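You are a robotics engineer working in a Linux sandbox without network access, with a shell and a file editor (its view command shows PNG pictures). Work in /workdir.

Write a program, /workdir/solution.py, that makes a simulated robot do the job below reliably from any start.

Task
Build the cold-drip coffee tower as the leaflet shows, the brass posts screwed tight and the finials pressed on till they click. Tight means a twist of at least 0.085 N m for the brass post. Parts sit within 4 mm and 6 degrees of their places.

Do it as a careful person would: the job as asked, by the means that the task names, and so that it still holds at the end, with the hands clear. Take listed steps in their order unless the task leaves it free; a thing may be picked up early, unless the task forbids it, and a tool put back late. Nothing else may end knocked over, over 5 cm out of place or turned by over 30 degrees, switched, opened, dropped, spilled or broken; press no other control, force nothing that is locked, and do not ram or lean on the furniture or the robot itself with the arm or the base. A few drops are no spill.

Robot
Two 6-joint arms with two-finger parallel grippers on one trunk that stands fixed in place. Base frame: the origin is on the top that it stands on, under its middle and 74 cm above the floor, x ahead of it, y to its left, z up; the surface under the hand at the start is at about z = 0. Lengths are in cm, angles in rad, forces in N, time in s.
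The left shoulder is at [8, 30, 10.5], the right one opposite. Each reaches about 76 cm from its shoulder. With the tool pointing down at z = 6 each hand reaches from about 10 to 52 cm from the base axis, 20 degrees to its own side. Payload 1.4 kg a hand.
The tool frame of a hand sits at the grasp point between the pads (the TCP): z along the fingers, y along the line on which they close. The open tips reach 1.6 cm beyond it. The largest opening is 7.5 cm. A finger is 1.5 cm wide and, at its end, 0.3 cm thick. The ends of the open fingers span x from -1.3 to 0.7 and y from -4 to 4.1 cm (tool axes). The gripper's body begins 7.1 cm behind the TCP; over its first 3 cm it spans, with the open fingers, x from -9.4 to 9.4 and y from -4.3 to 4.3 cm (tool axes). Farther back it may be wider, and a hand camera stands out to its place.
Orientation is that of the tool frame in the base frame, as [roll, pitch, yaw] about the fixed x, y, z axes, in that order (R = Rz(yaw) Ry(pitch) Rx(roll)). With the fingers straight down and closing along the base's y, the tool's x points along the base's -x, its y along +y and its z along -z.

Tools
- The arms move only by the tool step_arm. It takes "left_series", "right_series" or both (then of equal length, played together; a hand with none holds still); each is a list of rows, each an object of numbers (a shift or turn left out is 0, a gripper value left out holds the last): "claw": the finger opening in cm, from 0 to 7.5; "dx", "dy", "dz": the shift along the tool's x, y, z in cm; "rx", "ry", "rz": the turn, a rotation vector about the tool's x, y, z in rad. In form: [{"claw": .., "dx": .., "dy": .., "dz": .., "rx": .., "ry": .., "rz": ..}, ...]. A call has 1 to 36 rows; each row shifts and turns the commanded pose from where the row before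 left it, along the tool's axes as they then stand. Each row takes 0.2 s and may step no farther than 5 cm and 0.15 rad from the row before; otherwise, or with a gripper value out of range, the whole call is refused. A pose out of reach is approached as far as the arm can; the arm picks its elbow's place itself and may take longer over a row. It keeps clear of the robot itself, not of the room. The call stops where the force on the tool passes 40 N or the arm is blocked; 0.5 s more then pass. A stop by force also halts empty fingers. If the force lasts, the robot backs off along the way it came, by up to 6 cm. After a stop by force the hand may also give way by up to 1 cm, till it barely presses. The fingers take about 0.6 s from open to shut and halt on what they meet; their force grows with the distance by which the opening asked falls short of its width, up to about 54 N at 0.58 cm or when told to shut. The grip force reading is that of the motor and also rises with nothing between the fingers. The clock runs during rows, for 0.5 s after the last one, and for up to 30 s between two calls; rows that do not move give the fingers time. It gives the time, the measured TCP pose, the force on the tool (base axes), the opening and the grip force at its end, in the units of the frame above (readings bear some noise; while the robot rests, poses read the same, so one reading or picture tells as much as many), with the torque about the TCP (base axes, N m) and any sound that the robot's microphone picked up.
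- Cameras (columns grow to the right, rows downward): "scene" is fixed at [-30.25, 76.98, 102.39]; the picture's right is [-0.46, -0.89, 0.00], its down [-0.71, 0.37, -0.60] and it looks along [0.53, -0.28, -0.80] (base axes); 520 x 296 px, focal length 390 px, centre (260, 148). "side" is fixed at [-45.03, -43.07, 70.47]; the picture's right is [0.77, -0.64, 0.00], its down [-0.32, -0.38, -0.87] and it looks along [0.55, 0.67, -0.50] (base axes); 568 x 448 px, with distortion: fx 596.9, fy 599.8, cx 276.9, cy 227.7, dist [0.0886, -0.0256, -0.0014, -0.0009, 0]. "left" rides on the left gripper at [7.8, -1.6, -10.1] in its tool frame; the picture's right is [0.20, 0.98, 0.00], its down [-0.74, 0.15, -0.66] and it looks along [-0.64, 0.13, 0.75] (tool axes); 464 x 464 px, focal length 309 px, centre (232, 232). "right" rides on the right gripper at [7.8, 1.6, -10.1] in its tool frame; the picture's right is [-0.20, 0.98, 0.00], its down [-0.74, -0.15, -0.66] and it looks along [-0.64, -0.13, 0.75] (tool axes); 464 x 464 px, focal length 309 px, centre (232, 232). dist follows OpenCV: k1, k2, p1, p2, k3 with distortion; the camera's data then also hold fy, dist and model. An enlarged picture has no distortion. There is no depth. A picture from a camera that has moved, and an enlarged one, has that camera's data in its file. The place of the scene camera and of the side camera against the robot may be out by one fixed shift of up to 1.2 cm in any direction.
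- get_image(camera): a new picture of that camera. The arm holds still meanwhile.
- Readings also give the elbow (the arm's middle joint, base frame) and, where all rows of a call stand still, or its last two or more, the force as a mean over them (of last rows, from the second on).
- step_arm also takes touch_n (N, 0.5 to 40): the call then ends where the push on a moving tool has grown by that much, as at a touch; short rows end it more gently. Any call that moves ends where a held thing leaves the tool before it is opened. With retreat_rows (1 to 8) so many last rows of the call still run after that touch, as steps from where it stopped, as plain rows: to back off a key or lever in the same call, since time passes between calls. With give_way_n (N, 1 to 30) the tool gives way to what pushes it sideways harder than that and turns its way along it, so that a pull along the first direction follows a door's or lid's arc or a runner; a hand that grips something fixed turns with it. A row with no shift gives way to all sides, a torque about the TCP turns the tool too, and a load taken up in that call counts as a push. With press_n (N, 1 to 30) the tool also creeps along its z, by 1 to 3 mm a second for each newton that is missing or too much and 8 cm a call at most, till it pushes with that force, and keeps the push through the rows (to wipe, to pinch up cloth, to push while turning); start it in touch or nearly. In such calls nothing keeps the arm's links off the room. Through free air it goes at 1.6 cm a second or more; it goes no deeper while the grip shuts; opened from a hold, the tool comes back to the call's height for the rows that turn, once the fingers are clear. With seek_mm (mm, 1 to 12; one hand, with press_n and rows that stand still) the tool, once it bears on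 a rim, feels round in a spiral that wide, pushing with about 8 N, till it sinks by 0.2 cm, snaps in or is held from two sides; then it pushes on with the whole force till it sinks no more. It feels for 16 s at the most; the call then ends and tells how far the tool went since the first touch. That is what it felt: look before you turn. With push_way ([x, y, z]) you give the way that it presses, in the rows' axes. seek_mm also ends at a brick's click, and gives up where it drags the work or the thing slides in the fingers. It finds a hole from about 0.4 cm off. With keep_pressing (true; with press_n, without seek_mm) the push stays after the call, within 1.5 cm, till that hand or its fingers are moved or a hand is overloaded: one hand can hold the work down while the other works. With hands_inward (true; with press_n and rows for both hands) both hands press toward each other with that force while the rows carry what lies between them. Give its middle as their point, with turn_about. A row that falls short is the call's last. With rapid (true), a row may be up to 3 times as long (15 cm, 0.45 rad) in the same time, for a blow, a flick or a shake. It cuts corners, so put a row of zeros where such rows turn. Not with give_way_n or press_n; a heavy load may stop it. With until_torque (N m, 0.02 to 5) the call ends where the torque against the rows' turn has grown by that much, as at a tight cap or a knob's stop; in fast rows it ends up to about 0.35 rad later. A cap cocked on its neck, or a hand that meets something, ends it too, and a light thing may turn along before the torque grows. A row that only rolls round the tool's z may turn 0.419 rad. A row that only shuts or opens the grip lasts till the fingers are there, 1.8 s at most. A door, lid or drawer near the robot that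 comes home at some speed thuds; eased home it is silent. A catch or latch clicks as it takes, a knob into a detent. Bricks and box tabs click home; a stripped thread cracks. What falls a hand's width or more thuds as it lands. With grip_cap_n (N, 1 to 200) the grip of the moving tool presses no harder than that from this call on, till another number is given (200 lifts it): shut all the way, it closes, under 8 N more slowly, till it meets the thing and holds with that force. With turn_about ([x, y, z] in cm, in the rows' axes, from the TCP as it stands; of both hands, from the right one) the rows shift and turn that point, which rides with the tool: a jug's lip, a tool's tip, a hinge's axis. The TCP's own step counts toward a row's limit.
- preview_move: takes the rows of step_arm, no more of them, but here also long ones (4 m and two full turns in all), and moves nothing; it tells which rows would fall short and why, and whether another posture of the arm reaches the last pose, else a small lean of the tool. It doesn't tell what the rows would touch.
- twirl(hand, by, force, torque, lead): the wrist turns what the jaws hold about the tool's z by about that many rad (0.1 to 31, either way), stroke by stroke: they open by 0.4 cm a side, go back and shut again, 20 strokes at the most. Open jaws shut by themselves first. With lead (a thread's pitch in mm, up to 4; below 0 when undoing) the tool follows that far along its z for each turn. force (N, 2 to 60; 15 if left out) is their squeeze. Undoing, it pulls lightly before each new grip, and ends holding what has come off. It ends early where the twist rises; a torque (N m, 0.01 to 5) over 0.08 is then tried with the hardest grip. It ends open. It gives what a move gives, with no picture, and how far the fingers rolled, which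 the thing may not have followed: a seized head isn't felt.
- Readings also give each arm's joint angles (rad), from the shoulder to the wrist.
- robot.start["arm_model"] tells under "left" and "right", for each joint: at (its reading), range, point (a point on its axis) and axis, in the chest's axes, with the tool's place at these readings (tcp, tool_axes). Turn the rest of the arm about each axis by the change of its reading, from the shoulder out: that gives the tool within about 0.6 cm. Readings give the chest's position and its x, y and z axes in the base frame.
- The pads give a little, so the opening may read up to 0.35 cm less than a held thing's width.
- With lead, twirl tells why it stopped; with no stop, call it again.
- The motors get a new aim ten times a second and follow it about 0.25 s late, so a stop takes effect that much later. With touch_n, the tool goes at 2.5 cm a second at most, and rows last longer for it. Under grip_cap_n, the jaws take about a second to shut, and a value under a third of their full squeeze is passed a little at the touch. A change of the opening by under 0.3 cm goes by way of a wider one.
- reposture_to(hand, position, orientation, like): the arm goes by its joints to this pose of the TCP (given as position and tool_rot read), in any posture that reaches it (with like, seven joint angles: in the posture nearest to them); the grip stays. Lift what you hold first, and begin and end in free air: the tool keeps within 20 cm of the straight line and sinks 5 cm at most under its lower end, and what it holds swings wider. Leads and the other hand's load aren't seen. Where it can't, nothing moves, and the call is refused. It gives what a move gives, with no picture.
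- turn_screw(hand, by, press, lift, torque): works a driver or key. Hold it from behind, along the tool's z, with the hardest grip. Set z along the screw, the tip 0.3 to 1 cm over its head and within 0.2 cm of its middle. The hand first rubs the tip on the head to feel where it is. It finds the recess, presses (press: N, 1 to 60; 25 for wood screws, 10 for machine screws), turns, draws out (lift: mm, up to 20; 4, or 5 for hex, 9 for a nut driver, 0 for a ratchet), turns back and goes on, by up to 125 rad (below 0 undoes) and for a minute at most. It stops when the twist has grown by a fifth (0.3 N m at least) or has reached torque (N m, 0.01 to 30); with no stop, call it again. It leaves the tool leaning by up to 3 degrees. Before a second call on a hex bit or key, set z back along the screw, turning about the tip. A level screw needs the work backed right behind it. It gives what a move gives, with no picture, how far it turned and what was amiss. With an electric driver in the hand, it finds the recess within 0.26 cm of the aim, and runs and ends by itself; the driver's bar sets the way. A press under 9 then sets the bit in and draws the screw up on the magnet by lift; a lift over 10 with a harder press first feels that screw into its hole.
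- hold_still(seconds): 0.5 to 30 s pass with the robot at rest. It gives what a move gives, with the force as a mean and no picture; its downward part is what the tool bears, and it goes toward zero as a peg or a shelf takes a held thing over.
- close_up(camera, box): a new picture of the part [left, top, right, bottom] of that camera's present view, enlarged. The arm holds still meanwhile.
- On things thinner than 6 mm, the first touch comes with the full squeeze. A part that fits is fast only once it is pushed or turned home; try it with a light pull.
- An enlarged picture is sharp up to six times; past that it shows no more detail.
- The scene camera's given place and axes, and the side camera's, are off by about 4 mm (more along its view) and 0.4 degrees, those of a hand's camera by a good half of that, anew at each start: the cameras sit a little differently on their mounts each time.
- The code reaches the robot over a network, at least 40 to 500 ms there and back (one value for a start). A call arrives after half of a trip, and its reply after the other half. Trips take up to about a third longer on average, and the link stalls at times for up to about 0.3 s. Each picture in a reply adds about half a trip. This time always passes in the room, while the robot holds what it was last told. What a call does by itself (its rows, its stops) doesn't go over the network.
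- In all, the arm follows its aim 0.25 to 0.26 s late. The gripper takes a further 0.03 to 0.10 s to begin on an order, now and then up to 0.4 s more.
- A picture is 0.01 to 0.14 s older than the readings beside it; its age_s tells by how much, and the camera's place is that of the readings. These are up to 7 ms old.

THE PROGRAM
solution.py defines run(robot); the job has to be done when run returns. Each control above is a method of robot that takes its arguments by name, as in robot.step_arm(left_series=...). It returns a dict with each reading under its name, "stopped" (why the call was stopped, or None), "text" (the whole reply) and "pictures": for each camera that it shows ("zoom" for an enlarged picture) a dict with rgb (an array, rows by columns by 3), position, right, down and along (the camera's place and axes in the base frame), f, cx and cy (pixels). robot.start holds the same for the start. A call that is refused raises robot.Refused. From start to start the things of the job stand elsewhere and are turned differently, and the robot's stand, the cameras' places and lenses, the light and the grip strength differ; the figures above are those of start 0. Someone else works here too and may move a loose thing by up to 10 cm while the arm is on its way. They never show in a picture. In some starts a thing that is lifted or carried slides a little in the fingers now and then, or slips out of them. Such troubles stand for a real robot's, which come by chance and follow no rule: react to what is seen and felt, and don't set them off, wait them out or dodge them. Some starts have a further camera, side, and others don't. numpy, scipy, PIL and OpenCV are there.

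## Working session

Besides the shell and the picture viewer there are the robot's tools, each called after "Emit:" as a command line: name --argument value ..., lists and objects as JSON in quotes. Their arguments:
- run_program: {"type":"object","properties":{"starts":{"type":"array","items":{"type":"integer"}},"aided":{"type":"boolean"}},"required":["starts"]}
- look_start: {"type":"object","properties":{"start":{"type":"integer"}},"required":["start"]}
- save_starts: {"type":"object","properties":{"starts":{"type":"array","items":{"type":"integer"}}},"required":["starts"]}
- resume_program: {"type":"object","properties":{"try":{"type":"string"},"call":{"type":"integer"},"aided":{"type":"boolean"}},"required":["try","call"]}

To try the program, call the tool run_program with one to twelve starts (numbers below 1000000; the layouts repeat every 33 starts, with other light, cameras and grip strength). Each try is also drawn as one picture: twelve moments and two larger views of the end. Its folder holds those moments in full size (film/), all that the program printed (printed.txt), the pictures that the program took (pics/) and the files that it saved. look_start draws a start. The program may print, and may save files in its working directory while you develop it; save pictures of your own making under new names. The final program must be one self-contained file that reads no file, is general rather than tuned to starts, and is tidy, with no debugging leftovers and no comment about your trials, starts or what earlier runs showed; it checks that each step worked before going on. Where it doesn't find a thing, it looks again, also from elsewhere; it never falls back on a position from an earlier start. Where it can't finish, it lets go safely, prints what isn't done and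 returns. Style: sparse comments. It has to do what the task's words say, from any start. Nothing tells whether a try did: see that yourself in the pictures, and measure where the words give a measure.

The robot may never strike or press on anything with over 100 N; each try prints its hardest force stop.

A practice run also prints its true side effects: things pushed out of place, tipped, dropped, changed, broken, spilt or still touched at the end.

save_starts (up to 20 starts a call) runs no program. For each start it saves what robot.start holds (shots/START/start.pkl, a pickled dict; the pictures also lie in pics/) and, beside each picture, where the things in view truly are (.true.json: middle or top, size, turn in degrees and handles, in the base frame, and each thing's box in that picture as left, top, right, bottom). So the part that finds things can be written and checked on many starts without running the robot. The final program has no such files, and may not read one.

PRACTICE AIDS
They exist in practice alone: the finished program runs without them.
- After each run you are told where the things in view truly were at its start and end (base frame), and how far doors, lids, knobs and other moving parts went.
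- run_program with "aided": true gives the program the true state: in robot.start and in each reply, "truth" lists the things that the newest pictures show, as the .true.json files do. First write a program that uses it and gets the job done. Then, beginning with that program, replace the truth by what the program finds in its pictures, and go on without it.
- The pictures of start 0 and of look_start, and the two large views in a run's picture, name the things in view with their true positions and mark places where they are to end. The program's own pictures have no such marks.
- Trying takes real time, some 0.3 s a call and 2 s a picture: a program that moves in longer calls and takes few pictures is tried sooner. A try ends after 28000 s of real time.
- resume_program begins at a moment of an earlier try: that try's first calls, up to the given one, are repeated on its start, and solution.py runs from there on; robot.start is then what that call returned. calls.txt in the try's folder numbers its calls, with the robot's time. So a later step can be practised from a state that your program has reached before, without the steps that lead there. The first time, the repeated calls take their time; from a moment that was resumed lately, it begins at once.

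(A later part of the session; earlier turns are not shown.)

```bash
cd /workdir && wc -l src/*.py && cat src/h_job.py
```

```text
   337 src/a_geom.py
   255 src/b_est.py
   129 src/c_arm.py
   134 src/d_see.py
   183 src/e_plan.py
   542 src/f_bench.py
   159 src/g_grip.py
   536 src/h_job.py
  2275 total


# ---------------------------------------------------------------- the job

class Builder(Bench):
    def __init__(self, robot):
        super().__init__(robot)
        self.setbacks = 0

    def whim(self):
        """A random cost, so that what has failed is tried in another way."""
        return 0.4 * self.setbacks * self.rng.random()

    def built(self, kind):
        return [part for part in self.parts if part.kind == kind and part.state == 'built']

    def holder(self):
        return next((arm for arm in self.arms.values() if arm.load), None)

    def loose(self, kind):
        return [part for part in self.parts if part.kind == kind and part.state == 'loose']

    def nearest_arms(self, part):
        return sorted(self.arms.values(), key=lambda arm: norm(arm.foot - part.position()))

    # -------- planning

    def plan(self, sources, seat):
        """The stations at which a hand takes a part and sets it down: at the seat or, if no one grip serves well, on the table."""
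        @functools.cache
        def space(arm, place):
            lifted = [place.parent] if place in sources else [source.parent for source in sources if source.parent.way or fallen]
            return self.space(arm, lifted, True, 0.05)

        @functools.cache
        def choices(hand, place):
            arm, (_, grip) = hands[hand]
            yaw = yaw_of((place.parent if place in sources else self.base).pose())
            return stations(space(arm, place), place, grip, yaw + HEADINGS, self.whim)

        def leg(origins, goal):
            options = []
            for hand, (_, (lean, _)) in enumerate(hands):
                extra = 0.5 * ((lean - 22 * DEG) / (25 * DEG)) ** 2 + self.whim()
                for origin in [origin for origin in origins if (fallen or choices(hand, goal)) and choices(hand, origin)]:
                    turns = len(HEADINGS) // 3 if seat.kind == 'deck' and origin.parent and goal.parent else 1
                    options += [(extra, *[[station for k, station in choices(hand, place).items() if k % turns == turn]
                                          for place in (origin, goal)]) for turn in range(turns)]
            return best_pair(options)

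        def tight(route):
            return sum(station.tight() for station in route) if route else 9

        def upright():
            best = leg(sources, seat)
            if tight(best) and not (best and seat.kind == 'valve'):
                ends = [best_of([s for hand in range(len(hands)) for place in places for s in choices(hand, place).values()])
                        for places in (sources, [seat])]
                for place in self.free_places(seat.kind, arms) if all(ends) else []:
                    if tight(best) > tight(ends) and (first := leg(sources, place)) and (second := leg([place], seat)):
                        best = min(best, first + second, key=tight)
            return best

        def raising():
            goals = [seat] if seat.kind == 'valve' else self.standing_places(seat.kind, arms, 6)
            for goal in goals:
                if route := leg(sources, goal):
                    return route
            for place in self.lying_places(seat.kind, arms):
                if (route := leg(sources, place)) and any(leg([place], goal) for goal in goals):
                    return route
            return None

        arms, fallen = self.nearest_arms(sources[0].parent), sources[0].tilt > 0
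        hands = list(itertools.product(arms, lying_grips(seat.kind) if fallen else grips_of(seat.kind)))
        route = raising() if fallen else upright()
        if not route:
            self.daring = min(self.daring + 1, 4)
            raise Trouble(f'no way to carry the {seat.kind}')
        return route[:2]

    def free_spots(self, radius, arms):
        """Spots of the table that are clear within that radius, those first that suit these arms best."""
        space = self.space(arms[0], alone=True)
        spots = SPOTS[REACHED] * [1, 1, 0]
        room = np.array([(norm((space.points - spot)[:, :2], axis=1) - space.radii)[space.points[:, 2] < 20].min() for spot in spots])
        inside = (spots[:, :2] @ space.fence[:, :2].T + space.fence[:, 2]).max(1) < 2 - radius
        cost = sum(((norm((spots - arm.foot)[:, :2], axis=1) - 30) / 12) ** 2 for arm in arms) - np.minimum(room - radius, 7) / 2
        return [spots[k] for k in np.argsort(cost) if inside[k] and room[k] > radius + 2][:14]

    def free_places(self, kind, arms, tilt=0.0):
        return [Place(kind, None, spot, open_way(kind, 0, 0.3), tilt) for spot in self.free_spots(RADIUS[kind], arms)]

    def standing_places(self, kind, arms, count):
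        """Where a part can be stood up. A squat one rights itself from a tilt."""
        tilts = np.array([0, 12, 25, 35] if kind == 'filter' else [0, 12, 25] if kind == 'finial' else [0]) * DEG
        return [place for tilt in tilts for arm in arms for place in self.free_places(kind, [arm], tilt)[:count]]

    def lying_places(self, kind, arms):
        spots = [spot for arm in arms for spot in self.free_spots(max(HEIGHT[kind] / 2, RADIUS[kind]), [arm])[:6]]
        return [Place(kind, None, spot - rz(yaw) @ (HEIGHT[kind] / 2, 0, 0), open_way(kind, 0, 0.3), LYING[kind], yaw)
                for spot in spots for yaw in HEADINGS[::5]]

    def access(self, part, coming=()):
        """0 if a hand can take the part well with these further points in the way, 1 if barely, 2 if not at all."""
        place, grade = place_of(part), 2
        spaces = [self.space(arm, [part], True, 0.05, coming) for arm in self.nearest_arms(part)]
        for (_, grip), space in itertools.product(sorted(grips_of(part.kind), key=lambda grip: abs(grip[0] - 28 * DEG)), spaces):
            if best := best_of(stations(space, place, grip, HEADINGS[::2], float).values()):
                grade = int(best.tight())
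            if grade == 0:
                break
        return grade

    def plan_delivery(self, arm, place):
        grip, yaw = inverse(arm.load.relative()), yaw_of(self.base.pose())
        headings = yaw + (heading_of(grip) + np.arange(3) * 120 * DEG if place.kind == 'deck' and place.parent else HEADINGS)
        return best_of(stations(self.space(arm, alone=True, spare=0.03), place, grip, headings, self.whim).values())

    # -------- taking

    def approach(self, station, postures=()):
        """Takes the hand over the station, with the other arm out of the way of these postures too."""
        arm = station.arm
        postures = [*np.linspace(arm.q, station.top, 4), station.way[0][1], *postures]
        self.make_way(self.other(arm), np.vstack([station.space.body(q) for q in postures]))
        self.go(arm, station.top, None if arm.load else station.place.opening)

    def rise(self, station):
        """Lifts the hand out of the column over a place."""
        arm, place = station.arm, station.place
        done = place.floor + (arm.pose() - station.poses[0])[2, 3]
        pivot = station.point + UP * done
        space = self.space(arm, spare=0.0)
        for top in np.arange(place.top - done, 0.3, -1.0):
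            way = space.column(arm.pose(), pivot, np.linspace(0, top, int(top) + 2)[1:], place.plumb - done - 0.3)
            if way:
                self.follow(arm, [pose for pose, _ in way], step=2.0)
                return

    def reach_round(self, planned, postures=()):
        """Brings the open fingers round the part, and makes sure on the way that it is still where it was thought."""
        arm, kind, part = planned.arm, planned.place.kind, planned.place.parent
        over = apply(part.pose(), SURFACE[kind])[:, 2].max() - apply(planned.poses[0], TIPS)[:, 2].min() + 1.0
        height = planned.place.top + 0.1
        self.approach(planned, postures)
        try:
            for stop in [over, -1] if planned.place.top > over + 2.5 else [-1]:
                self.look(arm)
                if not part.matched:
                    self.doubt(part)
                    raise Trouble(f'the {kind} is not where it was')
                place = place_of(part) if planned.place.tilt else planned.place
                station = Station(self.space(arm, [part], spare=0.015), place, planned.heading, planned.grip)
                if (part.kind != kind or part.fallen() != (planned.place.tilt > 0) or norm(station.point - planned.point) > 1.5
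                        or station.rooms.min() < -0.1):
                    raise Trouble(f'the {kind} has to be taken in another way')
                poses = [station.pose_at(h) for h in [*station.heights[::-1], stop] if max(stop, 0) <= h < height]
                self.follow(arm, poses, step=1.8, rest=1)
                if norm((arm.pose() - poses[-1])[:3, 3]) > 0.3:
                    self.follow(arm, poses[-1:], rest=1)
                height = stop
        except Trouble:
            self.rise(planned)
            raise

    def take(self, station):
        arm, place, part = station.arm, station.place, station.place.parent
        self.reach_round(station)
        self.claw(arm, 0, 25 if part.kind in GLASSES else 200)
        if not -0.5 < arm.width - GRIPS[part.kind][1] < 0.35:
            self.claw(arm, place.opening)
            self.rise(station)
            self.doubt(part)
            raise Trouble(f'the fingers missed the {part.kind}')
        if part.kind == 'deck' and 1 < part.position()[2] < 2:
            self.rests.append(np.c_[part.position()[:2] + np.vstack([circle(r, 12) for r in (1.5, 3.5, 5.5)]), np.full(36, 1.4)])
        self.in_rack.pop(part, None)
        part.attach(arm)
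        part.loosen([0.07, 0.3, 0.07, 1 * DEG, 1 * DEG, 1 * DEG], at(PINCH))
        middle = apply(part.relative(), station.grip[:3, 3] * [0, 0, 1])
        if part.kind != 'deck':
            self.est.measure(part.motion_against(arm, arm.pose() @ at(middle))[1:2], [-middle[1]], [0.05])
        arm.load, part.state, part.width, part.way, part.handled = part, 'held', arm.width, None, True
        self.rise(station)

    # -------- setting down

    def hold_pose(self, station, height, shift=(0, 0), turn=0.0):
        """The pose of the tool at which its load is at that height over the place."""
        place, grip, heading = station.place, inverse(station.arm.load.relative()), station.heading
        if place.kind == 'deck' and place.parent:
            heading += wrap(yaw_of(self.base.pose()) - heading + heading_of(grip), 120 * DEG)
        return place.holding(place.point() + (*shift, height), heading + turn, grip)

    def height_over(self, station):
        """The height of the load over the place, with what the arm bends under a push."""
        return (station.arm.load.position() - station.place.point())[2] + 0.02 * max(station.arm.force[2] - 3, 0)

    def look_closely(self, arm, part, place):
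        radius = RADIUS[part.kind] + 1.5
        ring = np.c_[circle(radius, 8), np.zeros(8)]
        return self.look(arm, np.vstack([ring + part.position() + UP * min(HEIGHT[part.kind], 4), ring + place.point()]))

    def line_up(self, station, height, shift):
        arm, part = station.arm, station.arm.load
        for attempt in range(4):
            self.follow(arm, [self.hold_pose(station, height, shift)], step=1.0, rest=1)
            self.look_closely(arm, part, station.place)
            self.see_load(arm)
            wanted = self.hold_pose(station, height, shift) @ part.relative()
            points = np.c_[BOLTS, np.zeros(3)] if part.kind == 'deck' else np.zeros((1, 3))
            miss = norm((apply(wanted, points) - apply(part.pose(), points))[:, :2], axis=1).max()
            allowed = 0.07 + 0.02 * attempt + 0.04 * (len(points) > 1) if station.place.parent else 0.4
            if miss < allowed and tilt_of(inverse(wanted) @ part.pose()) < 1.5 * DEG:
                return

    def see_load(self, arm):
        if not arm.load.matched:
            arm.load.loosen(SLIDE, at(PINCH))
            self.look(arm)
            if not arm.load.matched:
                raise Trouble(f'the {arm.load.kind} is not seen in the fingers')

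    def lower(self, station, floor, shift):
        """Lowers the load in short steps till it bears on something. Tells whether it got down to that height."""
        arm, goal = station.arm, self.height_over(station)
        while goal > floor - 0.2 and not self.clicked:
            near = any(goal - 1.0 < z < goal + 0.3 for z in station.place.entries + [floor])
            goal = max(goal - (0.35 if near else 0.8), floor - 0.2)
            self.follow(arm, [self.hold_pose(station, goal, shift)], step=0.5, free=False, rest=1)
            if arm.force[2] > TOUCH:
                return self.clicked or self.height_over(station) < floor + 0.33
        return True

    def twist(self, station, shift):
        """Turns the load to and fro while it bears lightly, so that it finds its hole."""
        height = self.height_over(station) - 0.3
        poses = [self.hold_pose(station, height, shift, turn) for turn in (0, -0.1, -0.2, -0.1, 0, 0.1, 0.2, 0.1, 0)]
        self.follow(station.arm, poses, step=1.0, turn=0.08, free=False, rest=1)

    def insert(self, station):
        entries, floor = station.place.entries, station.place.floor
        for entry, below in zip(entries, [entry + HOVER for entry in entries[1:]] + [floor]):
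            for shift in np.vstack([np.zeros((2, 2)), circle(0.12, 4)[[0, 2, 1, 3]] @ rz(station.heading)[:2, :2].T]):
                self.line_up(station, entry + HOVER, shift)
                if self.lower(station, below, shift):
                    break
                if RADIUS[station.place.kind] < 1:
                    self.twist(station, shift)
                    if self.lower(station, below, shift):
                        break
                self.look(station.arm)
            else:
                raise Trouble(f'the {station.place.kind} does not go in')

    def press_home(self, arm):
        """Pushes the load straight down, harder and harder, till it clicks."""
        for force in range(10, 34, 4):
            if not self.clicked and norm(arm.force) < 28:
                self.play(arm, [pushing(arm.q, arm.frames(), arm.load.position(), force)], step=8, free=False, rest=2)
        if not self.clicked:
            raise Trouble('the finial did not click')

    def bring_down(self, station):
        arm, place = station.arm, station.place
        above = [pose for pose, height in zip(station.poses, station.heights) if height > place.plumb + 0.01]
        self.follow(arm, above[::-1], step=1.8)
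        if place.parent:
            self.insert(station)
        else:
            self.line_up(station, HOVER + 0.3, (0, 0))
            self.lower(station, -0.05, (0, 0))
        if place.kind == 'finial' and place.parent:
            self.press_home(arm)
        if arm.force[2] > TOUCH:
            self.follow(arm, [self.hold_pose(station, self.height_over(station) - 0.05)], step=0.5, free=False, rest=1)

    def set_down(self, station):
        arm, place, part = station.arm, station.place, station.arm.load
        self.approach(station)
        tower = [other for other, line in self.look(arm).items() if other.state == 'built' and len(line.uv) > 30]
        if place.parent and tower and not any(other.matched for other in tower):
            self.find_tower(arm)
            raise Trouble('the tower is not where it was')
        self.see_load(arm)
        station = Station(self.space(arm, spare=0.01), place, station.heading, inverse(part.relative()))
        if station.rooms.min() < -0.1 or place.parent and self.holds_badly(arm):
            raise Trouble(f'the {part.kind} has to be set down in another way')
        self.clicked = False
        try:
            self.bring_down(station)
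        except Trouble:
            if not (self.clicked and arm.load):
                self.rise(station)
                raise
        M = part.pose()
        self.claw(arm, place.opening)
        arm.load, part.state = None, 'loose'
        if place.parent:
            self.base.loosen(spread(0.03, 0, 0, 0.2))
            part.way = place.way
            self.suppose_seated(part, place)
        elif lies(M):
            part.reset(None, frame(M[:3, :3], station.point), spread(1, 0.05, 0.5, 6))
        else:
            part.reset(None, at(place.offset, yaw_of(M)), spread(0.2 + place.tilt, 0.03, 0.3, 1.5))
        part.trusted = part.pose()
        self.rise(station)
        return part

    def holds_badly(self, arm):
        """Tells whether the load has slid so far that it is better taken anew."""
        return apply(inverse(arm.load.relative()), PINCH)[2] > GRIPS[arm.load.kind][0] + 2.1 and arm.load.kind != 'valve'

    def suppose_seated(self, part, place):
        part.reset(place.parent, at(place.offset, yaw_of(inverse(place.parent.pose()) @ part.pose())), spread(0.15, 0.35, 2.5, 1))

    def find_tower(self, arm):
        self.base.loosen(spread(4, 0, 0, 8))
        for _ in range(3):
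            self.look(arm)
            if self.base.matched:
                return
            self.peek([arm], apply(self.base.pose(), SURFACE['base'][::7]), None, 60)

    def confirm(self, arm, part, place):
        """Checks by sight that a part sits in its place."""
        for attempt in range(3):
            if attempt:
                self.suppose_seated(part, place)
                self.peek([arm], apply(part.pose(), SURFACE[part.kind][::7]), None, 45)
            else:
                self.look(arm)
            M = part.relative()
            miss = M[:3, 3] - place.offset
            if part.matched and norm(miss[:2]) < 0.36 and -0.5 < miss[2] < 0.33 and tilt_of(M) < 4 * DEG:
                return
        part.state = 'loose'
        if not part.matched:
            self.lose(part)
        raise Trouble(f'the {part.kind} does not sit in its place')

    def settle(self, part, place, slack_):
        """Takes into the estimate that a part rests in its place."""
        M = part.relative()
        miss = np.r_[M[:3, 3] - place.offset, np.cross(UP, M[:3, 2])[:2]]
        G = part.motion_against(place.parent, place.parent.pose() @ at(M[:3, 3]))[:5]
        self.est.measure(G, -miss, spread(slack_, 0.05, 0.4, 0)[:5])

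    # -------- screwing

    def plan_strokes(self, post):
        """The station from which the post can be turned farthest, and the headings of a stroke."""
        best, least, place = None, np.inf, place_of(post)
        for arm in self.arms.values():
            space, point = self.space(arm, [post], True), place.point()
            for lean in LEANS[(LEANS >= 0) & (LEANS < 0.6)]:
                run, grip, extra = [], grip_of('brass', lean), 1.5 * lean + self.whim() + norm((point - arm.foot)[:2]) / 50
                for heading in bearing(arm.side, point) + np.arange(120, -121, -10) * DEG if extra - 3.6 < least else []:
                    q = space.aim(at(point, heading) @ grip)
                    run = run + [heading] if q is not None and slack(q) > 0.1 and space.clearance(q, place.opening) > 0.8 else []
                    cost = extra - min(len(run) * 10 * DEG, 3.6)
                    if len(run) > 4 and cost < least:
                        start = best_of([Station(space, place, h, grip, point, 0.3 * (run[0] - h)) for h in run[::2]])
                        if start:
                            best, least = (start, np.array(run)), cost
        if not best:
            raise Trouble('no way to turn the brass post')
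        return best

    def tighten(self, post):
        """Turns the post stroke by stroke till it stops the hand twice running."""
        station, sweep = self.plan_strokes(post)
        arm, place, stops = station.arm, station.place, 0

        def heading():
            return sweep.mean() + wrap(heading_of(arm.pose()) - sweep.mean())

        def turn_to(goal, sink=0.0, turn=0.135, **options):
            headings = np.linspace(heading(), goal, int(abs(goal - heading()) / 0.15) + 2)[1:]
            return self.follow(arm, [at(place.point() - UP * sink, h) @ station.grip for h in headings], 4, turn, **options)

        self.reach_round(station, [q for h in sweep[::3] if (q := station.space.aim(at(place.point(), h) @ station.grip)) is not None])
        try:
            for _ in range(int(45 / np.ptp(sweep)) + 4):
                if stops == 0 or heading() - sweep[-1] < 0.8:
                    turn_to(min(sweep[0], sweep[-1] + 1.2) if stops else sweep[0])
                self.claw(arm, 0, 200)
                if arm.width < 1.2:
                    raise Trouble('the fingers missed the brass post')
                before = heading()
                stopped = turn_to(sweep[-1], 0.12, 0.06 if stops else 0.135, free=False, until_torque=0.16 if stops else 0.12)
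                post.turned += before - heading()
                stops = 0 if not stopped else stops + 1 if before - heading() < 0.6 else 1
                self.claw(arm, place.opening)
                if stops > 1 and post.turned > 14 or stops > 4:
                    return arm
            raise Trouble('the brass post does not get tight')
        finally:
            if arm.width < place.opening - 0.5:
                self.claw(arm, place.opening)
            turn_to(station.heading)
            self.rise(station)

    # -------- the steps

    def put_aside(self, arm):
        kind = arm.load.kind
        standing_up, laid_down = self.standing_places(kind, [arm], 14), self.lying_places(kind, [arm]) if kind in LYING else []
        for place in laid_down + standing_up if kind == 'valve' else standing_up + laid_down:
            if station := self.plan_delivery(arm, place):
                return self.set_down(station)
        raise Trouble(f'no place to put the {kind} down')

    def carry(self, sources, place):
        """Takes a part for the place. Tells whether it is now in the hand; if not, it was set down on the way there."""
        start, end = self.plan(sources, place)
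        self.take(start)
        if end.place.parent:
            return True
        self.set_down(self.plan_delivery(start.arm, end.place) or end)
        return False

    def clear_behind(self, seat):
        """Brings parts forward that could not be reached well once the seat is filled."""
        coming = [seat.point() + SURFACE[seat.kind]]
        for part in self.parts:
            movable = part.state == 'loose' and part.kind != 'valve' and not part.way and not part.fallen()
            if movable and 0 < self.access(part, coming) > self.access(part):
                for place in self.free_places(part.kind, self.nearest_arms(self.base)[:1])[:1]:
                    self.carry([place_of(part)], place)

    def fetch(self, seat):
        """Gets a part for the seat into a hand that can set it there."""
        for _ in range(5):
            self.search(lambda: not any(part.lost() and part.kind == seat.kind for part in self.parts), 10)
            if not self.search(lambda: self.loose(seat.kind)):
                raise Trouble(f'the {seat.kind} is not found')
            parts = self.loose(seat.kind)
            parts = [part for part in parts if part.way] or [part for part in parts if part.fallen()][:1] or parts
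            if self.carry([place_of(part) for part in parts], seat):
                return
        raise Trouble(f'no way to carry the {seat.kind}')

    def bring(self, seat):
        """Sets a part of the right kind on the seat. Returns it and the arm that did it."""
        if self.holder() and self.holder().load.kind != seat.kind:
            self.put_aside(self.holder())
        if not self.holder():
            if self.setbacks < 4:
                self.clear_behind(seat)
            self.fetch(seat)
        arm = self.holder()
        station = self.plan_delivery(arm, seat)
        if not station or self.holds_badly(arm) or self.setbacks % 4 == 3 and seat.kind != 'valve':
            self.put_aside(arm)
            raise Trouble(f'the {seat.kind} has to be taken anew')
        part = self.set_down(station)
        part.state = 'built'
        return part, arm

    def fit(self, seat):
        """Carries out one step of the leaflet, with new attempts where something goes wrong."""
        self.setbacks, self.daring, part = 0, 0, None
        while True:
            try:
                if not part or part.state != 'built':
                    part, arm = self.bring(seat)
                if part.kind != 'finial' and part.turned < 6:
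                    self.confirm(arm, part, seat)
                if part.kind != 'brass':
                    return self.settle(part, seat, 0.1)
                arm = self.tighten(part)
                part.reset(self.base, at(seat.offset - UP * THREAD), spread(0.02, 0.05, 0.4, 0))
                self.base.loosen(spread(0.1, 0, 0, 1))
                return self.look(arm)
            except Trouble as trouble:
                self.setbacks += 1
                if self.setbacks > 11:
                    raise
                print(f'{trouble}; trying again')

    def seat_for(self, kind):
        """The next free seat for that kind of part."""
        if kind == 'brass':
            seats = [Place(kind, self.base, (*xy, 2.4 + THREAD)) for xy in BOLTS]
        elif kind == 'deck':
            seats = [Place(kind, self.base, (0, 0, 21.4 if self.built(kind) else 11.6))]
        else:
            below, z = RESTS_ON[kind]
            parents = sorted(self.built(below), key=lambda part: -part.position()[2])
            seats = [Place(kind, parent, (0, 0, z)) for parent in (parents if kind in ('black', 'finial') else parents[:1])]
        seats = [seat for seat in seats if all(norm(part.position() - seat.point()) > 2 for part in self.built(kind))]
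        return max(seats, key=lambda seat: norm((seat.point() - self.nearest_arms(self.base)[0].foot)[:2]))

    def find_studs(self):
        for _ in range(6):
            if self.base.sharpest < 0.11:
                self.base.state = 'built'
                return
            if not self.search(lambda: self.base.state != 'missing'):
                break
            self.peek(self.arms.values(), np.c_[circle(6, 6), np.zeros(6)] + self.base.middle(), None, 36)
        raise Trouble('the studs of the base are not seen')

    def leave(self):
        """Lets go of whatever is held and takes both hands away from the tower."""
        for arm in self.arms.values():
            with contextlib.suppress(Trouble):
                if arm.load:
                    self.put_aside(arm)
            with contextlib.suppress(Trouble):
                self.make_way(arm, self.base.position() + np.array([(*p, z) for p in circle(8, 12) for z in range(0, 33, 4)]))


RESTS_ON = {
    'beaker': ('base', 1.25), 'collar': ('beaker', 6.7), 'narrow': ('deck', -0.55), 'filter': ('narrow', 1.8),
    'spreader': ('narrow', 5.9), 'black': ('brass', 10.2), 'finial': ('black', 9.8), 'wide': ('deck', -0.75),
    'valve': ('wide', 0.3), 'lid': ('wide', 6.5),
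}
LEAFLET = [*['brass'] * 3, 'beaker', 'collar', 'deck', 'narrow', 'filter', 'spreader', *['black'] * 3, 'deck', *['finial'] * 3,
           'wide', 'valve', 'lid']


def run(robot):
    builder, steps = Builder(robot), list(LEAFLET)
    try:
        builder.survey()
        builder.find_studs()
        while steps:
            builder.fit(builder.seat_for(steps[0]))
            steps.pop(0)
    except (Trouble, robot.Refused) as trouble:
        print(f'Stopped: {trouble}. Not done: {", ".join(steps)}.')
    builder.leave()
```

```bash
cd /workdir && cat src/f_bench.py
```

```text
# ---------------------------------------------------------------- the bench

class Trouble(Exception):
    """Something did not go as planned."""


class Blocked(Trouble):
    """A move was stopped."""


class Part(Node):
    """A part that is missing, loose, held or built."""

    def __init__(self, est, kind):
        super().__init__(est, kind, np.eye(4), np.ones(6))
        self.state, self.matched, self.doubts, self.sharpest, self.fits = 'missing', False, 0, np.inf, {}
        self.ray = None  # the one direction from which it has been seen so far
        self.trusted = None  # where it last was for sure
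        self.handled, self.width, self.way, self.turned = False, 0.0, None, 0.0

    def lost(self):
        return self.state == 'missing' and self.trusted is not None

    def fallen(self):
        return self.state == 'loose' and lies(self.pose())

    def middle(self):
        return apply(self.pose(), UP * HEIGHT[self.kind] / 2)


LOOSE_KINDS = ['base', 'deck', 'deck', 'collar', 'lid', *GLASSES, 'spreader', 'filter', 'finial', 'finial', 'finial']
ALIKE = {kind: family for family in (GLASSES, ('spreader', 'filter')) for kind in family}
BOLTED = ('base', 'deck')
SLIDE = np.array([0.5, 0.04, 0.5, 1.5 * DEG, 7 * DEG, 1.5 * DEG])


def trial(picture, M, members, others, blocks, sigma=spread(1.5, 0.03, 0.3, 0)):
    """Fits (kind, place) members of a frame near M to one picture, apart from the estimate. Returns outlines and pose."""
    est, picture = Filter(), copy.copy(picture)
    picture.camera = Node(est, 'camera', picture.camera.pose(), np.zeros(6))
    holder = Node(est, 'holder', M, sigma)
    holder.reset(None, M, sigma)
    nodes = [Node(est, kind, at(place), spread(0.05, 0, 0, 0), holder) for kind, place in members]

    def outlines():
        hiding = others + [(node, node.pose()) for node in nodes]
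        return [line for line in (Outline(picture, node, hiding, blocks) for node in nodes) if len(line.uv) >= 8]

    return fit_outlines(est, outlines, (est.x.copy(), est.P.copy()), (9, 6, 4, 3) if lies(M) else (4, 3))[0], holder.pose()


def bolt_yaw(picture, part, others, blocks):
    """The turn of the base or a deck at which its three studs or holes fit best, or None if that is not plain."""
    M, C = part.pose(), picture.camera.pose()
    eye, yaws, scores = C[:3, 3], np.arange(0, 360, 1.5) * DEG, []
    _, _, z0, z1, r, _, _, _ = SHAPES[part.kind][-1]
    if z1 > z0:
        across = unit(np.cross(UP, eye - M[:3, 3]))
        offsets = np.array([s * r * across + z * UP for s in (1, -1) for z in np.linspace(z0 + 0.15, z1 - 0.15, 4)])
        way = np.tile(UP, (8, 1))
    else:
        offsets, way = np.c_[circle(r, 8), np.full(8, z1)], np.c_[circle(1, 8)[:, ::-1] * [-1, 1], np.zeros(8)]
    X = (M[:3, 3] + 5.5 * np.c_[np.cos(yaws), np.sin(yaws), 0 * yaws][:, None] + offsets).reshape(-1, 3)
    uv = picture.project(X, C)[0]
    along = picture.project(X + 0.01 * np.tile(way, (len(yaws), 1)), C)[0] - uv
    seen = picture.inside(uv) & unhidden(X, eye, blocks, 0.2)
    for other, N in others:
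        if other is not part:
            seen &= ~hidden_by(other.kind, apply(inverse(N), X), apply(inverse(N), eye))
    x, y = np.clip(uv, 0, picture.size - 1).astype(int).T
    strength = np.where(seen, picture.edge_maps(1)[direction_bin(along[:, ::-1] * [-1, 1]), y, x], 0)
    scores = strength.reshape(3, -1, 8).mean(2).sum(0)
    best = np.argmax(scores)
    rival = scores[np.abs(wrap(yaws[:len(scores)] - yaws[best], 120 * DEG)) > 12 * DEG].max()
    return yaws[best] if scores[best] > max(0.9, 1.5 * rival) else None


def slides(picture, part, blocks):
    """Motions between the fingers, in the tool's frame, after which a held part's outline lies well on edges."""
    M, tool = part.relative(), part.parent.pose()
    C = inverse(tool) @ picture.camera.pose()
    eye = apply(inverse(M), C[:3, 3])
    X, way = outline(part.kind, eye, norm(eye), 0.25)
    shown = ~hidden_by(part.kind, X, eye) & unhidden(apply(tool @ M, X), picture.camera.position(), blocks, 0.1)
    X, way, scale = X[shown], way[shown], 2 ** int(np.log2(picture.focal[0] / 130))
    steps = np.array(list(itertools.product(np.arange(-3.3, 1, 0.15), np.arange(-0.9, 1, 0.15))))
    shifts, maps, found = steps @ [M[:3, 2], np.cross(M[:3, 2], (0, 1, 0))], picture.edge_maps(scale), []
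    for angle in np.arange(-24, 25, 2) * DEG:
        turn = about(PINCH, (0, angle, 0))
        here, ahead = (picture.project(apply(turn @ M, points), C)[0] for points in (X, X + 0.01 * way))
        uv = picture.project(apply(turn @ M, X) + shifts[:, None], C)[0]
        x, y = np.moveaxis(np.clip(uv / scale, 0, np.array(maps.shape[:0:-1]) - 1).astype(int), -1, 0)
        seen = ((uv > 0) & (uv < picture.size)).all(-1)
        strength = maps[direction_bin((ahead - here)[:, ::-1] * [-1, 1]), y, x] * seen
        scores = strength.sum(1) / np.maximum(seen.sum(1), 0.6 * len(X) + 1) - 0.01 * norm(steps, axis=1)
        found.append((scores.max(), at(shifts[np.argmax(scores)]) @ turn))
    return [max(found[k:k + 5], key=lambda pair: pair[0])[1] for k in range(0, len(found), 5)]


class Bench:
    """What is known of the robot and the things, and the ways to move and to look."""

    def __init__(self, robot):
        self.robot, self.est = robot, Filter()
        self.arms = {side: Arm(self.est, side, robot.start) for side in SIDES}
        self.parts = [Part(self.est, kind) for kind in LOOSE_KINDS + [kind for kind, _ in RACK]]
        self.rack, self.base = Part(self.est, 'rack'), self.parts[0]
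        self.in_rack = dict(zip(self.parts[len(LOOSE_KINDS):], RACK))
        self.cameras, self.views, self.table, self.rests, self.clicked = {}, {}, {}, [], False
        for name, data in robot.start['pictures'].items():
            self.add_camera(name, data)
        self.unseen, self.rng = np.ones(len(SPOTS)), np.random.default_rng(0)
        self.daring = 0  # how much of the safety margins is given up because no way was found
        self.known_free = [(x, 30 * s) for x in (-14, 6) for s in (1, -1)]
        self.known_free += [p for arm in self.arms.values() for p in arm.foot[:2] + circle(6, 8)]
        self.known_free += [p for arm in self.arms.values() for p in arm.position()[:2] + circle(4, 8)]

    def add_camera(self, name, data):
        if name in SIDES:
            local, sigma = inverse(self.arms[name].reading) @ camera_pose(data), [0.15, 0.15, 0.3, 0.005, 0.004, 0.004]
        else:
            local, sigma = camera_pose(data), spread(0.9, 0.9, 0.4, 0.4)
        self.cameras[name] = Node(self.est, 'camera', local, sigma, self.arms.get(name))
        self.views[name] = Picture(self.cameras[name], data)

    def known(self):
        return [part for part in self.parts if part.state != 'missing']

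    def missing(self):
        return [part for part in self.parts if part.state == 'missing']

    def blocks(self):
        return [piece for arm in self.arms.values() for piece in arm.blocks()] + [(block, np.eye(4)) for block in MAST]

    def other(self, arm):
        return self.arms['left' if arm.side == 'right' else 'right']

    # -------- moving

    def space(self, arm, without=(), alone=False, spare=0.06, coming=()):
        """What the arm has to keep clear of; if alone, the other arm is taken to have made way."""
        things = [part for part in self.parts + [self.rack] if part.state in ('loose', 'built') or part.lost() and not part.handled]
        points = [apply(part.pose(), SURFACE[part.kind]) for part in things if part not in without]
        other = self.other(arm)
        robot = robot_points(zip(LINK_BLOCKS[:3], links(other.side, FOLDED)) if alone else other.blocks())
        fence = ConvexHull(self.known_free).equations
        return Space(arm, np.vstack([*points, *self.rests, *coming, PLATES]), robot, fence, spare, self.daring)

    def ground(self):
        """The height to travel above, since things may have been moved or not yet found."""
        return max([CRUISE] + [HEIGHT[part.kind] + STANDS_AT.get(part.kind, 0) for part in self.missing()])

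    def call(self, name, **arguments):
        reply = getattr(self.robot, name)(**arguments)
        self.clicked |= any('heard' in line and ('snap' in line or 'click' in line) for line in reply['text'].splitlines())
        for arm in self.arms.values():
            arm.read(reply)
        return reply

    def play(self, arm, path, step=4.3, turn=0.135, claw=None, free=True, rest=0, **options):
        """Moves through the joint angles of path. Returns why it was stopped, if that was asked for by options."""
        rows = arm.rows(paced(arm.side, [arm.q] + list(path), step, turn)) + [{'dx': 0.0}] * rest
        if claw is not None:
            rows[0]['claw'] = float(claw)
        for chunk in np.array_split(np.array(rows), (len(rows) + 35) // 36):
            reply = self.call('step_arm', **{arm.side + '_series': list(chunk)}, **options)
            if reply['stopped'] or 'out of reach' in reply['text']:
                arm.lose_command()
                self.check_load(arm)
                if options and reply['stopped']:
                    return reply['stopped']
                raise Blocked(f'the {arm.side} arm was stopped: {reply["stopped"] or "out of reach"}')
        self.check_load(arm)
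        if free and norm(arm.force) < 12:
            arm.learn_command()
        return None

    def check_load(self, arm):
        part = arm.load
        if part and arm.width < 0.5 * part.width:
            arm.load, part.trusted = None, at(part.middle() * [1, 1, 0])
            self.lose(part)
            raise Trouble(f'the {part.kind} slipped out of the fingers')

    def claw(self, arm, opening, force=None):
        reply = self.call('step_arm', **{arm.side + '_series': [{'claw': float(opening)}]}, **({'grip_cap_n': force} if force else {}))
        if reply['stopped'] or 'out of reach' in reply['text']:
            arm.lose_command()

    def follow(self, arm, poses, step=1.5, turn=0.1, **options):
        """Moves the tool through true poses, on straight lines."""
        path, A = [], arm.pose()
        for B in poses:
            count = int(max(norm((B - A)[:3, 3]) / step, norm(rotvec(A[:3, :3].T @ B[:3, :3])) / turn) * 2) + 1
            path += [arm.aim(between(A, B, u)) for u in np.linspace(0, 1, count + 1)[1:]]
            A = B
        if any(q is None or slack(q) < -0.01 for q in path):
            raise Trouble(f'a pose is out of the {arm.side} arm\'s reach')
        return self.play(arm, [np.array(path)], step, turn, **options)

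    def go(self, arm, goal, opening=None):
        """Moves to the joint angles goal by a clear way."""
        load = arm.load and (arm.load.kind, arm.load.relative())
        path = self.space(arm).route(goal, opening or arm.width, load, self.ground())
        if path is None:
            raise Trouble(f'no clear way for the {arm.side} arm')
        if opening and opening < arm.width - 1:
            self.claw(arm, opening)
        self.play(arm, path[1:], claw=opening)

    def make_way(self, arm, points):
        """Parks the arm away from these points, unless it is well away from them."""
        def room(q):
            return tree.query(space.body(q), distance_upper_bound=18)[0].min().clip(0, 18)

        space, tree = self.space(arm), KDTree(points)
        present = room(arm.q)
        if present > 12:
            return
        goals = [(room(q), q) for q in PARKS if space.clearance(q, arm.width, None, self.ground()) > ROOMY]
        goals = [(travel(q, arm.q) - 5 * np.log1p(gap), q) for gap, q in goals if gap > 1.1 * present]
        for _, q in sorted(goals, key=lambda goal: goal[0])[:4]:
            with contextlib.suppress(Trouble):
                return self.go(arm, q)

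    # -------- looking

    def snap(self, name, box=None):
        if box is None:
            return self.robot.get_image(camera=name)['pictures'][name]
        return self.robot.close_up(camera=name, box=[int(round(edge)) for edge in box])['pictures']['zoom']

    def look(self, arm, points=None):
        """Looks with a hand's camera, at all that it sees or closely at these points."""
        box = None
        if points is not None:
            view = self.views[arm.side]
            uv = np.clip(view.project(points)[0], 0, view.size)
            size = np.clip(np.ptp(uv, axis=0).max(), view.size.min() / 2.5, view.size.min())
            corner = np.clip((uv.min(0) + uv.max(0) - size) / 2, 0, view.size - size)
            box = np.r_[corner, corner + size] if size < 0.8 * view.size.min() else None
        data = self.snap(arm.side, box)
        if arm.side not in self.cameras:
            self.add_camera(arm.side, data)
        return self.study(arm.side, data)

    def overview(self, name, weights):
        """Looks over the table in enlarged pictures of a fixed camera."""
        view = self.views[name]
        uv, depth = view.project(SPOTS + 2 * UP)
        wanted = view.inside(uv, 0) & (weights > 0.05 * weights.max()) & (depth > 10)
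        if not wanted.any():
            return
        size = view.size / np.clip(np.median(depth[wanted]) / view.focal[0] / 0.14, 1.5, 4)
        low, high = np.maximum(uv[wanted].min(0) - 12, 0), np.minimum(uv[wanted].max(0) + 12, view.size)
        low = np.minimum(low, view.size - size)
        edges = [np.linspace(a, max(a, b - n), int(max(b - a - n, 0) / (n - 3) + 1.8)) for a, b, n in zip(low, high, size)]
        boxes = [np.r_[corner, corner + size] for corner in map(np.array, itertools.product(*edges))]
        tiles = [self.snap(name, box) for box in boxes if ((uv[wanted] > box[:2]) & (uv[wanted] < box[2:])).all(1).any()]
        if tiles:
            self.study(name, stitched(tiles))

    def study(self, name, data):
        """Corrects the estimate by a picture and finds in it what is missing or has moved. Returns the outlines by part."""
        picture, est, blocks, known = Picture(self.cameras[name], data), self.est, self.blocks(), self.known()
        eye = picture.camera.position()
        coarseness = {part: norm(part.middle() - eye) / picture.focal[0] for part in known}
        if name in SIDES and self.arms[name].load:
            self.notice_slide(picture, self.arms[name].load, blocks)
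        before, sure = (est.x.copy(), est.P.copy()), self.sure_of(picture.camera)
        lines = track(est, [(picture, part) for part in known if coarseness[part] < 0.3], known, blocks)
        plain, rejected = [line for line in lines if len(line.uv) > 0.7 * line.whole], False
        if not sure and sum(line.quality > 0.6 for line in lines) < max(2, 0.5 * len(plain)):
            est.x, est.P = before
            rejected = len(known) > 2
        for part in self.parts:
            part.matched = not rejected and any(line.part is part and line.quality >= 0.42 for line in lines)
        if rejected:
            return {}
        for line in lines:
            if line.quality > 0.55 and line.part.ray is not None and norm(unit(line.ray) - line.part.ray) > 0.2:
< truncated lines 284-285 >
...None:
                line.part.trusted = line.part.pose()
        for line in plain:
            if line.part.state == 'loose' and coarseness[line.part] < 0.2:
                line.part.doubts = 0 if line.part.matched else line.part.doubts + 1
        if any(part.matched for part in self.in_rack):
            for part in self.in_rack:
                part.doubts = 0
        wanted = [part for part in self.parts if part.state == 'missing' or any(line.part is part for line in plain) and part.doubts]
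        if wanted:
            self.discover(name, picture, wanted, blocks)
        for part in self.known():
            if part.state == 'loose' and part.doubts > 1:
                self.lose(part)
            elif part.state == 'loose' and part.matched and (part.kind in ALIKE or part.kind in BOLTED) and not part.fallen():
                self.identify(picture, part, blocks)
        return {line.part: line for line in lines}

    def notice_slide(self, picture, part, blocks):
        """Lets a held part have slid in the fingers if that fits the picture better."""
        def suppose(move, share):
            self.est.x, self.est.P, part.local = x.copy(), P.copy(), move @ local
            part.loosen(share * SLIDE, at(PINCH))

        def fit(move, share):
            suppose(move, share)
            lines = track(self.est, [(picture, part)], self.known(), blocks)
            return sum(line.quality * min(len(line.uv) / (0.7 * expected + 1), 1) for line in lines)

        x, P, local, still = self.est.x, self.est.P, part.local, np.eye(4)
        expected = len(Outline(picture, part, self.all_but([part]), blocks).uv)
        options = [(fit(still, 0) + 0.1, still, 0), (fit(still, 1), still, 1)]
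        suppose(still, 0)
        if options[0][0] < 0.85 and expected > 20:
            options += [(fit(move, 0.5) - 0.03, move, 0.5) for move in slides(picture, part, blocks)]
        suppose(*max(options, key=lambda option: option[0])[1:])

    def trust(self, part):
        """Takes a part to be where it seems, and the room round it to be free."""
        part.ray, part.trusted = None, part.pose()
        self.known_free += list(part.middle()[:2] + circle(max(RADIUS[part.kind], 4), 8))

    def doubt(self, part):
        if any(other.matched for other in self.in_rack):
            self.in_rack.pop(part, None)
        part.doubts += 1
        if part.doubts > 1:
            self.lose(part)

    def sure_of(self, camera):
        J = camera.jacobian()[3:]
        return np.trace(J @ self.est.P @ J.T) < (1.5 * DEG) ** 2

    def lose(self, part):
        for member in self.in_rack if part in self.in_rack else [part]:
            member.state, member.doubts, member.sharpest, member.way = 'missing', 0, np.inf, None
            if member.lost():
                member.reset(None, member.trusted, np.zeros(6))
        self.unseen = np.maximum(self.unseen, 1 if part.lost() and part.ray is None else 0.3)

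    def discover(self, name, picture, wanted, blocks):
        """Looks for these parts in a picture, and notes which spots of the table it shows."""
        eye, (uv, depth) = picture.camera.position(), picture.project(SPOTS)
        shown = picture.inside(uv, 12) & (depth > 5) & REACHED
        shown[shown] = unhidden(SPOTS[shown], eye, blocks, 1.0)
        tints = tint(picture.smooth[tuple(uv[shown].astype(int).T[::-1])])
        tints = tints[(np.abs(tints[:, :2] - (0.08, -0.25)) < 0.15).all(1)]
        if len(tints) > 15:
            self.table[name] = np.median(tints, 0)
        if name not in self.table:
            return
        scan, found = Scan(picture, blocks, self.table[name]), []
        for finder in (self.find_rack, self.find_standing, self.find_lying):
            found += finder(scan, [part for part in wanted if part not in found], blocks)
        for part in found:
            part.matched, part.doubts = True, 0
        if found:
            track(self.est, [(picture, part) for part in found], self.known(), blocks, search=False)
        self.unseen[shown] *= 0.6
        shown &= picture.inside(uv, 3 * picture.focal[0] / np.maximum(depth[:, None], 5))
        shown[shown] = unhidden(SPOTS[shown], eye, blocks, 2.5)
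        for part, M in self.all_but([part for part in wanted if part not in found]):
            shown[shown] = ~hidden_by(part.kind, apply(inverse(M), SPOTS[shown]), apply(inverse(M), eye), -1.0)
        self.unseen[shown] *= np.interp(norm(SPOTS[shown] - eye, axis=1) / picture.focal[0], (0.15, 0.3), (0.12, 1))

    def all_but(self, parts):
        return [(part, part.pose()) for part in self.known() if part not in parts]

    def find_rack(self, scan, wanted, blocks):
        racked = [part for part in self.in_rack if part in wanted]
        members = [self.in_rack[part] for part in racked]
        for M in scan.rack_poses(members) if racked else []:
            lines, M = trial(scan.picture, M, members, self.all_but(wanted), blocks, spread(1.5, 0.03, 0.3, 5))
            if sum(line.quality > 0.6 for line in lines) >= max(0.55 * len(members), 1):
                self.rack.reset(None, M, spread(3, 0.03, 0.2, 5))
                self.rack.state = 'loose'
                for part in racked:
                    part.reset(self.rack, at(self.in_rack[part][1]), spread(0.08, 0.04, 0.6, 0))
                    part.state, part.ray = 'loose', unit(part.middle() - scan.picture.camera.position())
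                    if len(racked) > 2:
                        self.trust(part)
                return racked
        return []

    def find_standing(self, scan, wanted, blocks):
        guesses, singles = [], [part for part in wanted if part not in self.in_rack]
        for kind in {kind for part in singles for kind in ALIKE.get(part.kind, [part.kind])}:
            handled = any(part.handled for part in singles if part.kind == kind)
            poses, sigma = standing(STANDS_AT.get(kind, 0) / (1 + handled)), spread(1.5, 0.6 if handled else 0.03, 0.3, 0)
            guesses += [(kind, sigma, *peak) for peak in peaks(scan.scores(kind, poses), poses, 7 if kind == 'finial' else 4)]
        return self.adopt(scan.picture, guesses, wanted, blocks)

    def find_lying(self, scan, wanted, blocks):
        guesses = []
        for part in wanted:
            if part.trusted is not None and part.kind in LYING and part not in self.in_rack and (part.lost() or part.fallen()):
                poses, cells = lying(part.kind), REACHED & (norm((SPOTS - part.middle())[:, :2], axis=1) < 32)
                guesses += [(part.kind, spread(1.5, 0.4, 3, 6), *peak) for peak in peaks(scan.scores(part.kind, poses, cells), poses, 8)]
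        return self.adopt(scan.picture, guesses, wanted, blocks)

    def adopt(self, picture, guesses, wanted, blocks):
        """Gives the (kind, uncertainty, score, pose) guesses that hold up to wanted parts. Returns those parts."""
        def fitted(kind, M, sigma):
            lines, M = trial(picture, M, [(kind, (0, 0, 0))], self.all_but(wanted), blocks, sigma)
            return sum(line.quality for line in lines if len(line.uv) > 0.55 * line.whole), M

        sightings, found = [], []
        for kind, sigma, score, peak in guesses:
            quality, M = fitted(kind, peak, sigma)
            if quality > 0.58 and quality + score > 1.13 or quality > 0.68 and lies(M):
                sightings.append((quality + score + (kind in BOLTED), kind, M, sigma))
        for _, kind, M, sigma in sorted(sightings, key=lambda sighting: -sighting[0]):
            fitting = [part for part in wanted if part not in self.in_rack and kind in ALIKE.get(part.kind, [part.kind])]
            taken = any(norm((N - M)[:2, 3]) < RADIUS[kind] + RADIUS[part.kind] - 0.5
                        for part, N in self.all_but(wanted) if part.state == 'loose')
            if fitting and not taken and fitted(kind, M, sigma)[0]:
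                part = min(fitting, key=lambda part: norm((part.pose() - M)[:2, 3]) if part.lost() or part.doubts else 12 + (part.kind != kind))
                if part.state == 'missing' or norm((part.pose() - M)[:2, 3]) < 15:
                    part.reset(None, M @ at((0, 0, 0), yaw_of(part.pose())), sigma * [2, 2, 1, 1, 1, 1])
                    part.state, part.sharpest, part.fits, part.way = 'loose', np.inf, {kind: 1e-3}, None
                    part.ray = unit(part.middle() - picture.camera.position())
                    self.relabel(part)
                    found.append(part)
                    wanted = [other for other in wanted if other is not part]
        return found

    def identify(self, picture, part, blocks):
        """Tells parts that look alike apart, and finds the turn of studs and holes, in the sharpest picture so far."""
        coarseness = max(norm(part.middle() - picture.camera.position()) / picture.focal[0], 0.06)
        if coarseness > 0.8 * part.sharpest:
            return
        others = self.all_but([part])
        if part.kind in BOLTED:
            yaw = bolt_yaw(picture, part, others, blocks) if coarseness < 0.2 else None
            if yaw is not None:
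                turn = wrap(yaw - yaw_of(part.pose()), 120 * DEG)
                if part.sharpest == np.inf or abs(turn) > 3 * DEG:
                    part.reset(None, part.pose() @ at((0, 0, 0), turn), spread(1, 0.03, 0.3, 2.5))
                    track(self.est, [(picture, part)], self.known(), blocks, search=False)
                part.sharpest = coarseness
            return
        fits = {kind: trial(picture, part.pose(), [(kind, (0, 0, 0))], others, blocks)[0] for kind in ALIKE[part.kind]}
        if all(lines and len(lines[0].uv) > 0.7 * lines[0].whole for lines in fits.values()):
            part.sharpest, part.fits = coarseness, {kind: lines[0].quality / coarseness for kind, lines in fits.items()}
            self.relabel(part)

    def relabel(self, part):
        family = [other for other in self.parts if other.kind in ALIKE.get(part.kind, ()) and other.state in ('loose', 'missing')]
        kinds = [other.kind for other in family]
        gains = [[other.fits.get(kind, 0) for kind in kinds] for other in family]
        for other, k in zip(family, linear_sum_assignment(gains, maximize=True)[1] if family else []):
            if other.kind != kinds[k]:
                other.kind = kinds[k]
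                other.loosen(spread(0.5, 0, 0, 0))

    def likely(self):
        """How likely a missing part is at each spot of the table."""
        def near(parts, reach):
            around = np.array([part.position()[:2] for part in parts] or [(35, 0)])
            weights = REACHED * (np.exp(-(norm(SPOTS[:, None, :2] - around, axis=2).min(1) / reach) ** 2) + 0.01)
            return weights / weights.sum()

        weights = sum(near([part], 14) if part.lost() else near(self.known(), 22) for part in self.missing() or [self.base])
        for part in self.known():
            weights *= norm((SPOTS - part.position())[:, :2], axis=1) > RADIUS[part.kind] + 2 * (part in self.in_rack) + 1
        return 200 * weights * self.unseen

    def peek(self, arms, points, weights, farthest=60, ray=None):
        """Takes a hand's camera to where it sees most of the weighted points, though not along the ray, and looks."""
        def gain(arm, space, q, blocks):
            frames = space.frames(q)
            C = frames[6] @ self.cameras[arm.side].relative()
            uv, depth = self.views[arm.side].project(points, C)
            distance = norm(points - C[:3, 3], axis=1)
            shown = self.views[arm.side].inside(uv, 30) & (depth > 13) & (distance < farthest)
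            if ray is not None:
                shown &= norm(unit(points - C[:3, 3]) - ray, axis=1) > 0.3
            if blocks is None:
                shown &= uv[:, 1] < 0.62 * self.views[arm.side].size[1]
            else:
                shown[shown] = unhidden(points[shown], C[:3, 3], arm_blocks(arm.side, frames, arm.width) + blocks, 0.6)
            return weights[shown] @ (1.4 - distance[shown] / farthest) / (1 + 0.1 * travel(q, arm.q))

        choices, ground, weights = [], self.ground(), np.ones(len(points)) if weights is None else weights
        for arm in arms:
            space, goals = self.space(arm), []
            for a, r, z, turn, lean in self.rng.uniform((-2, 17, 12, -1.4, -0.1), (2, 36, 30, 1.4, 0.6), (500, 5)):
                goals.append(space.aim(hand_pose(arm.foot * [1, 1, 0] + rz(a) @ (r, 0, z), a + turn, lean)))
            goals = sorted((q for q in goals if q is not None), key=lambda q: -gain(arm, space, q, None))
            clear = itertools.islice((q for q in goals if space.clearance(q, arm.width, None, ground) > ROOMY + 0.5), 8)
            blocks = self.other(arm).blocks() + [(block, np.eye(4)) for block in MAST]
            choices += [(gain(arm, space, q, blocks), arm, q) for q in clear]
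        for _, arm, q in sorted(choices, key=lambda choice: -choice[0])[:4]:
            try:
                self.go(arm, q)
            except Trouble:
                continue
            return self.look(arm)
        return {}

    def free_arms(self):
        return [arm for arm in self.arms.values() if not arm.load]

    def verify(self, part):
        """Looks at a part that was seen only once from other directions, and drops it if it is not there."""
        for _ in range(2):
            if part.state == 'loose' and part.ray is not None:
                self.peek(self.free_arms(), apply(part.pose(), SURFACE[part.kind][::7]), None, 60, part.ray)
        if part.state == 'loose' and part.ray is not None:
            self.lose(part)

    def search(self, done, patience=26):
        """Looks from one place after another till done(). Tells whether it came to that."""
        fixed = [name for name in self.cameras if name not in SIDES]
        for attempt in range(patience + 1):
            for part in self.parts:
                self.verify(part)
            if done() or attempt == patience:
                return done()
            if attempt % 6 == 4:
                self.overview(fixed[(attempt // 6 + 1) % len(fixed)], self.likely())
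            else:
                self.peek(self.free_arms(), SPOTS, self.likely())

    def survey(self):
        """Finds all the parts and learns the errors of both arms."""
        for arm in self.arms.values():
            self.play(arm, [arm.q - (0, 0.22, 0, 0, 0, 0)], claw=OPEN)
        for name in self.cameras:
            if name not in SIDES and len(self.known()) < 10:
                self.overview(name, REACHED * (SPOTS[:, 0] < 66))
        for arm in self.arms.values():
            self.look(arm)
        for _ in range(2):
            for arm in self.arms.values():
                known, spots = [part.middle() for part in self.known()], self.likely() * bool(self.missing())
                self.peek([arm], np.vstack([SPOTS] + known), np.r_[spots, np.full(len(known), 0.3 if self.sure_of(arm) else 5)], 70)
        self.search(lambda: not self.missing(), 14)
```

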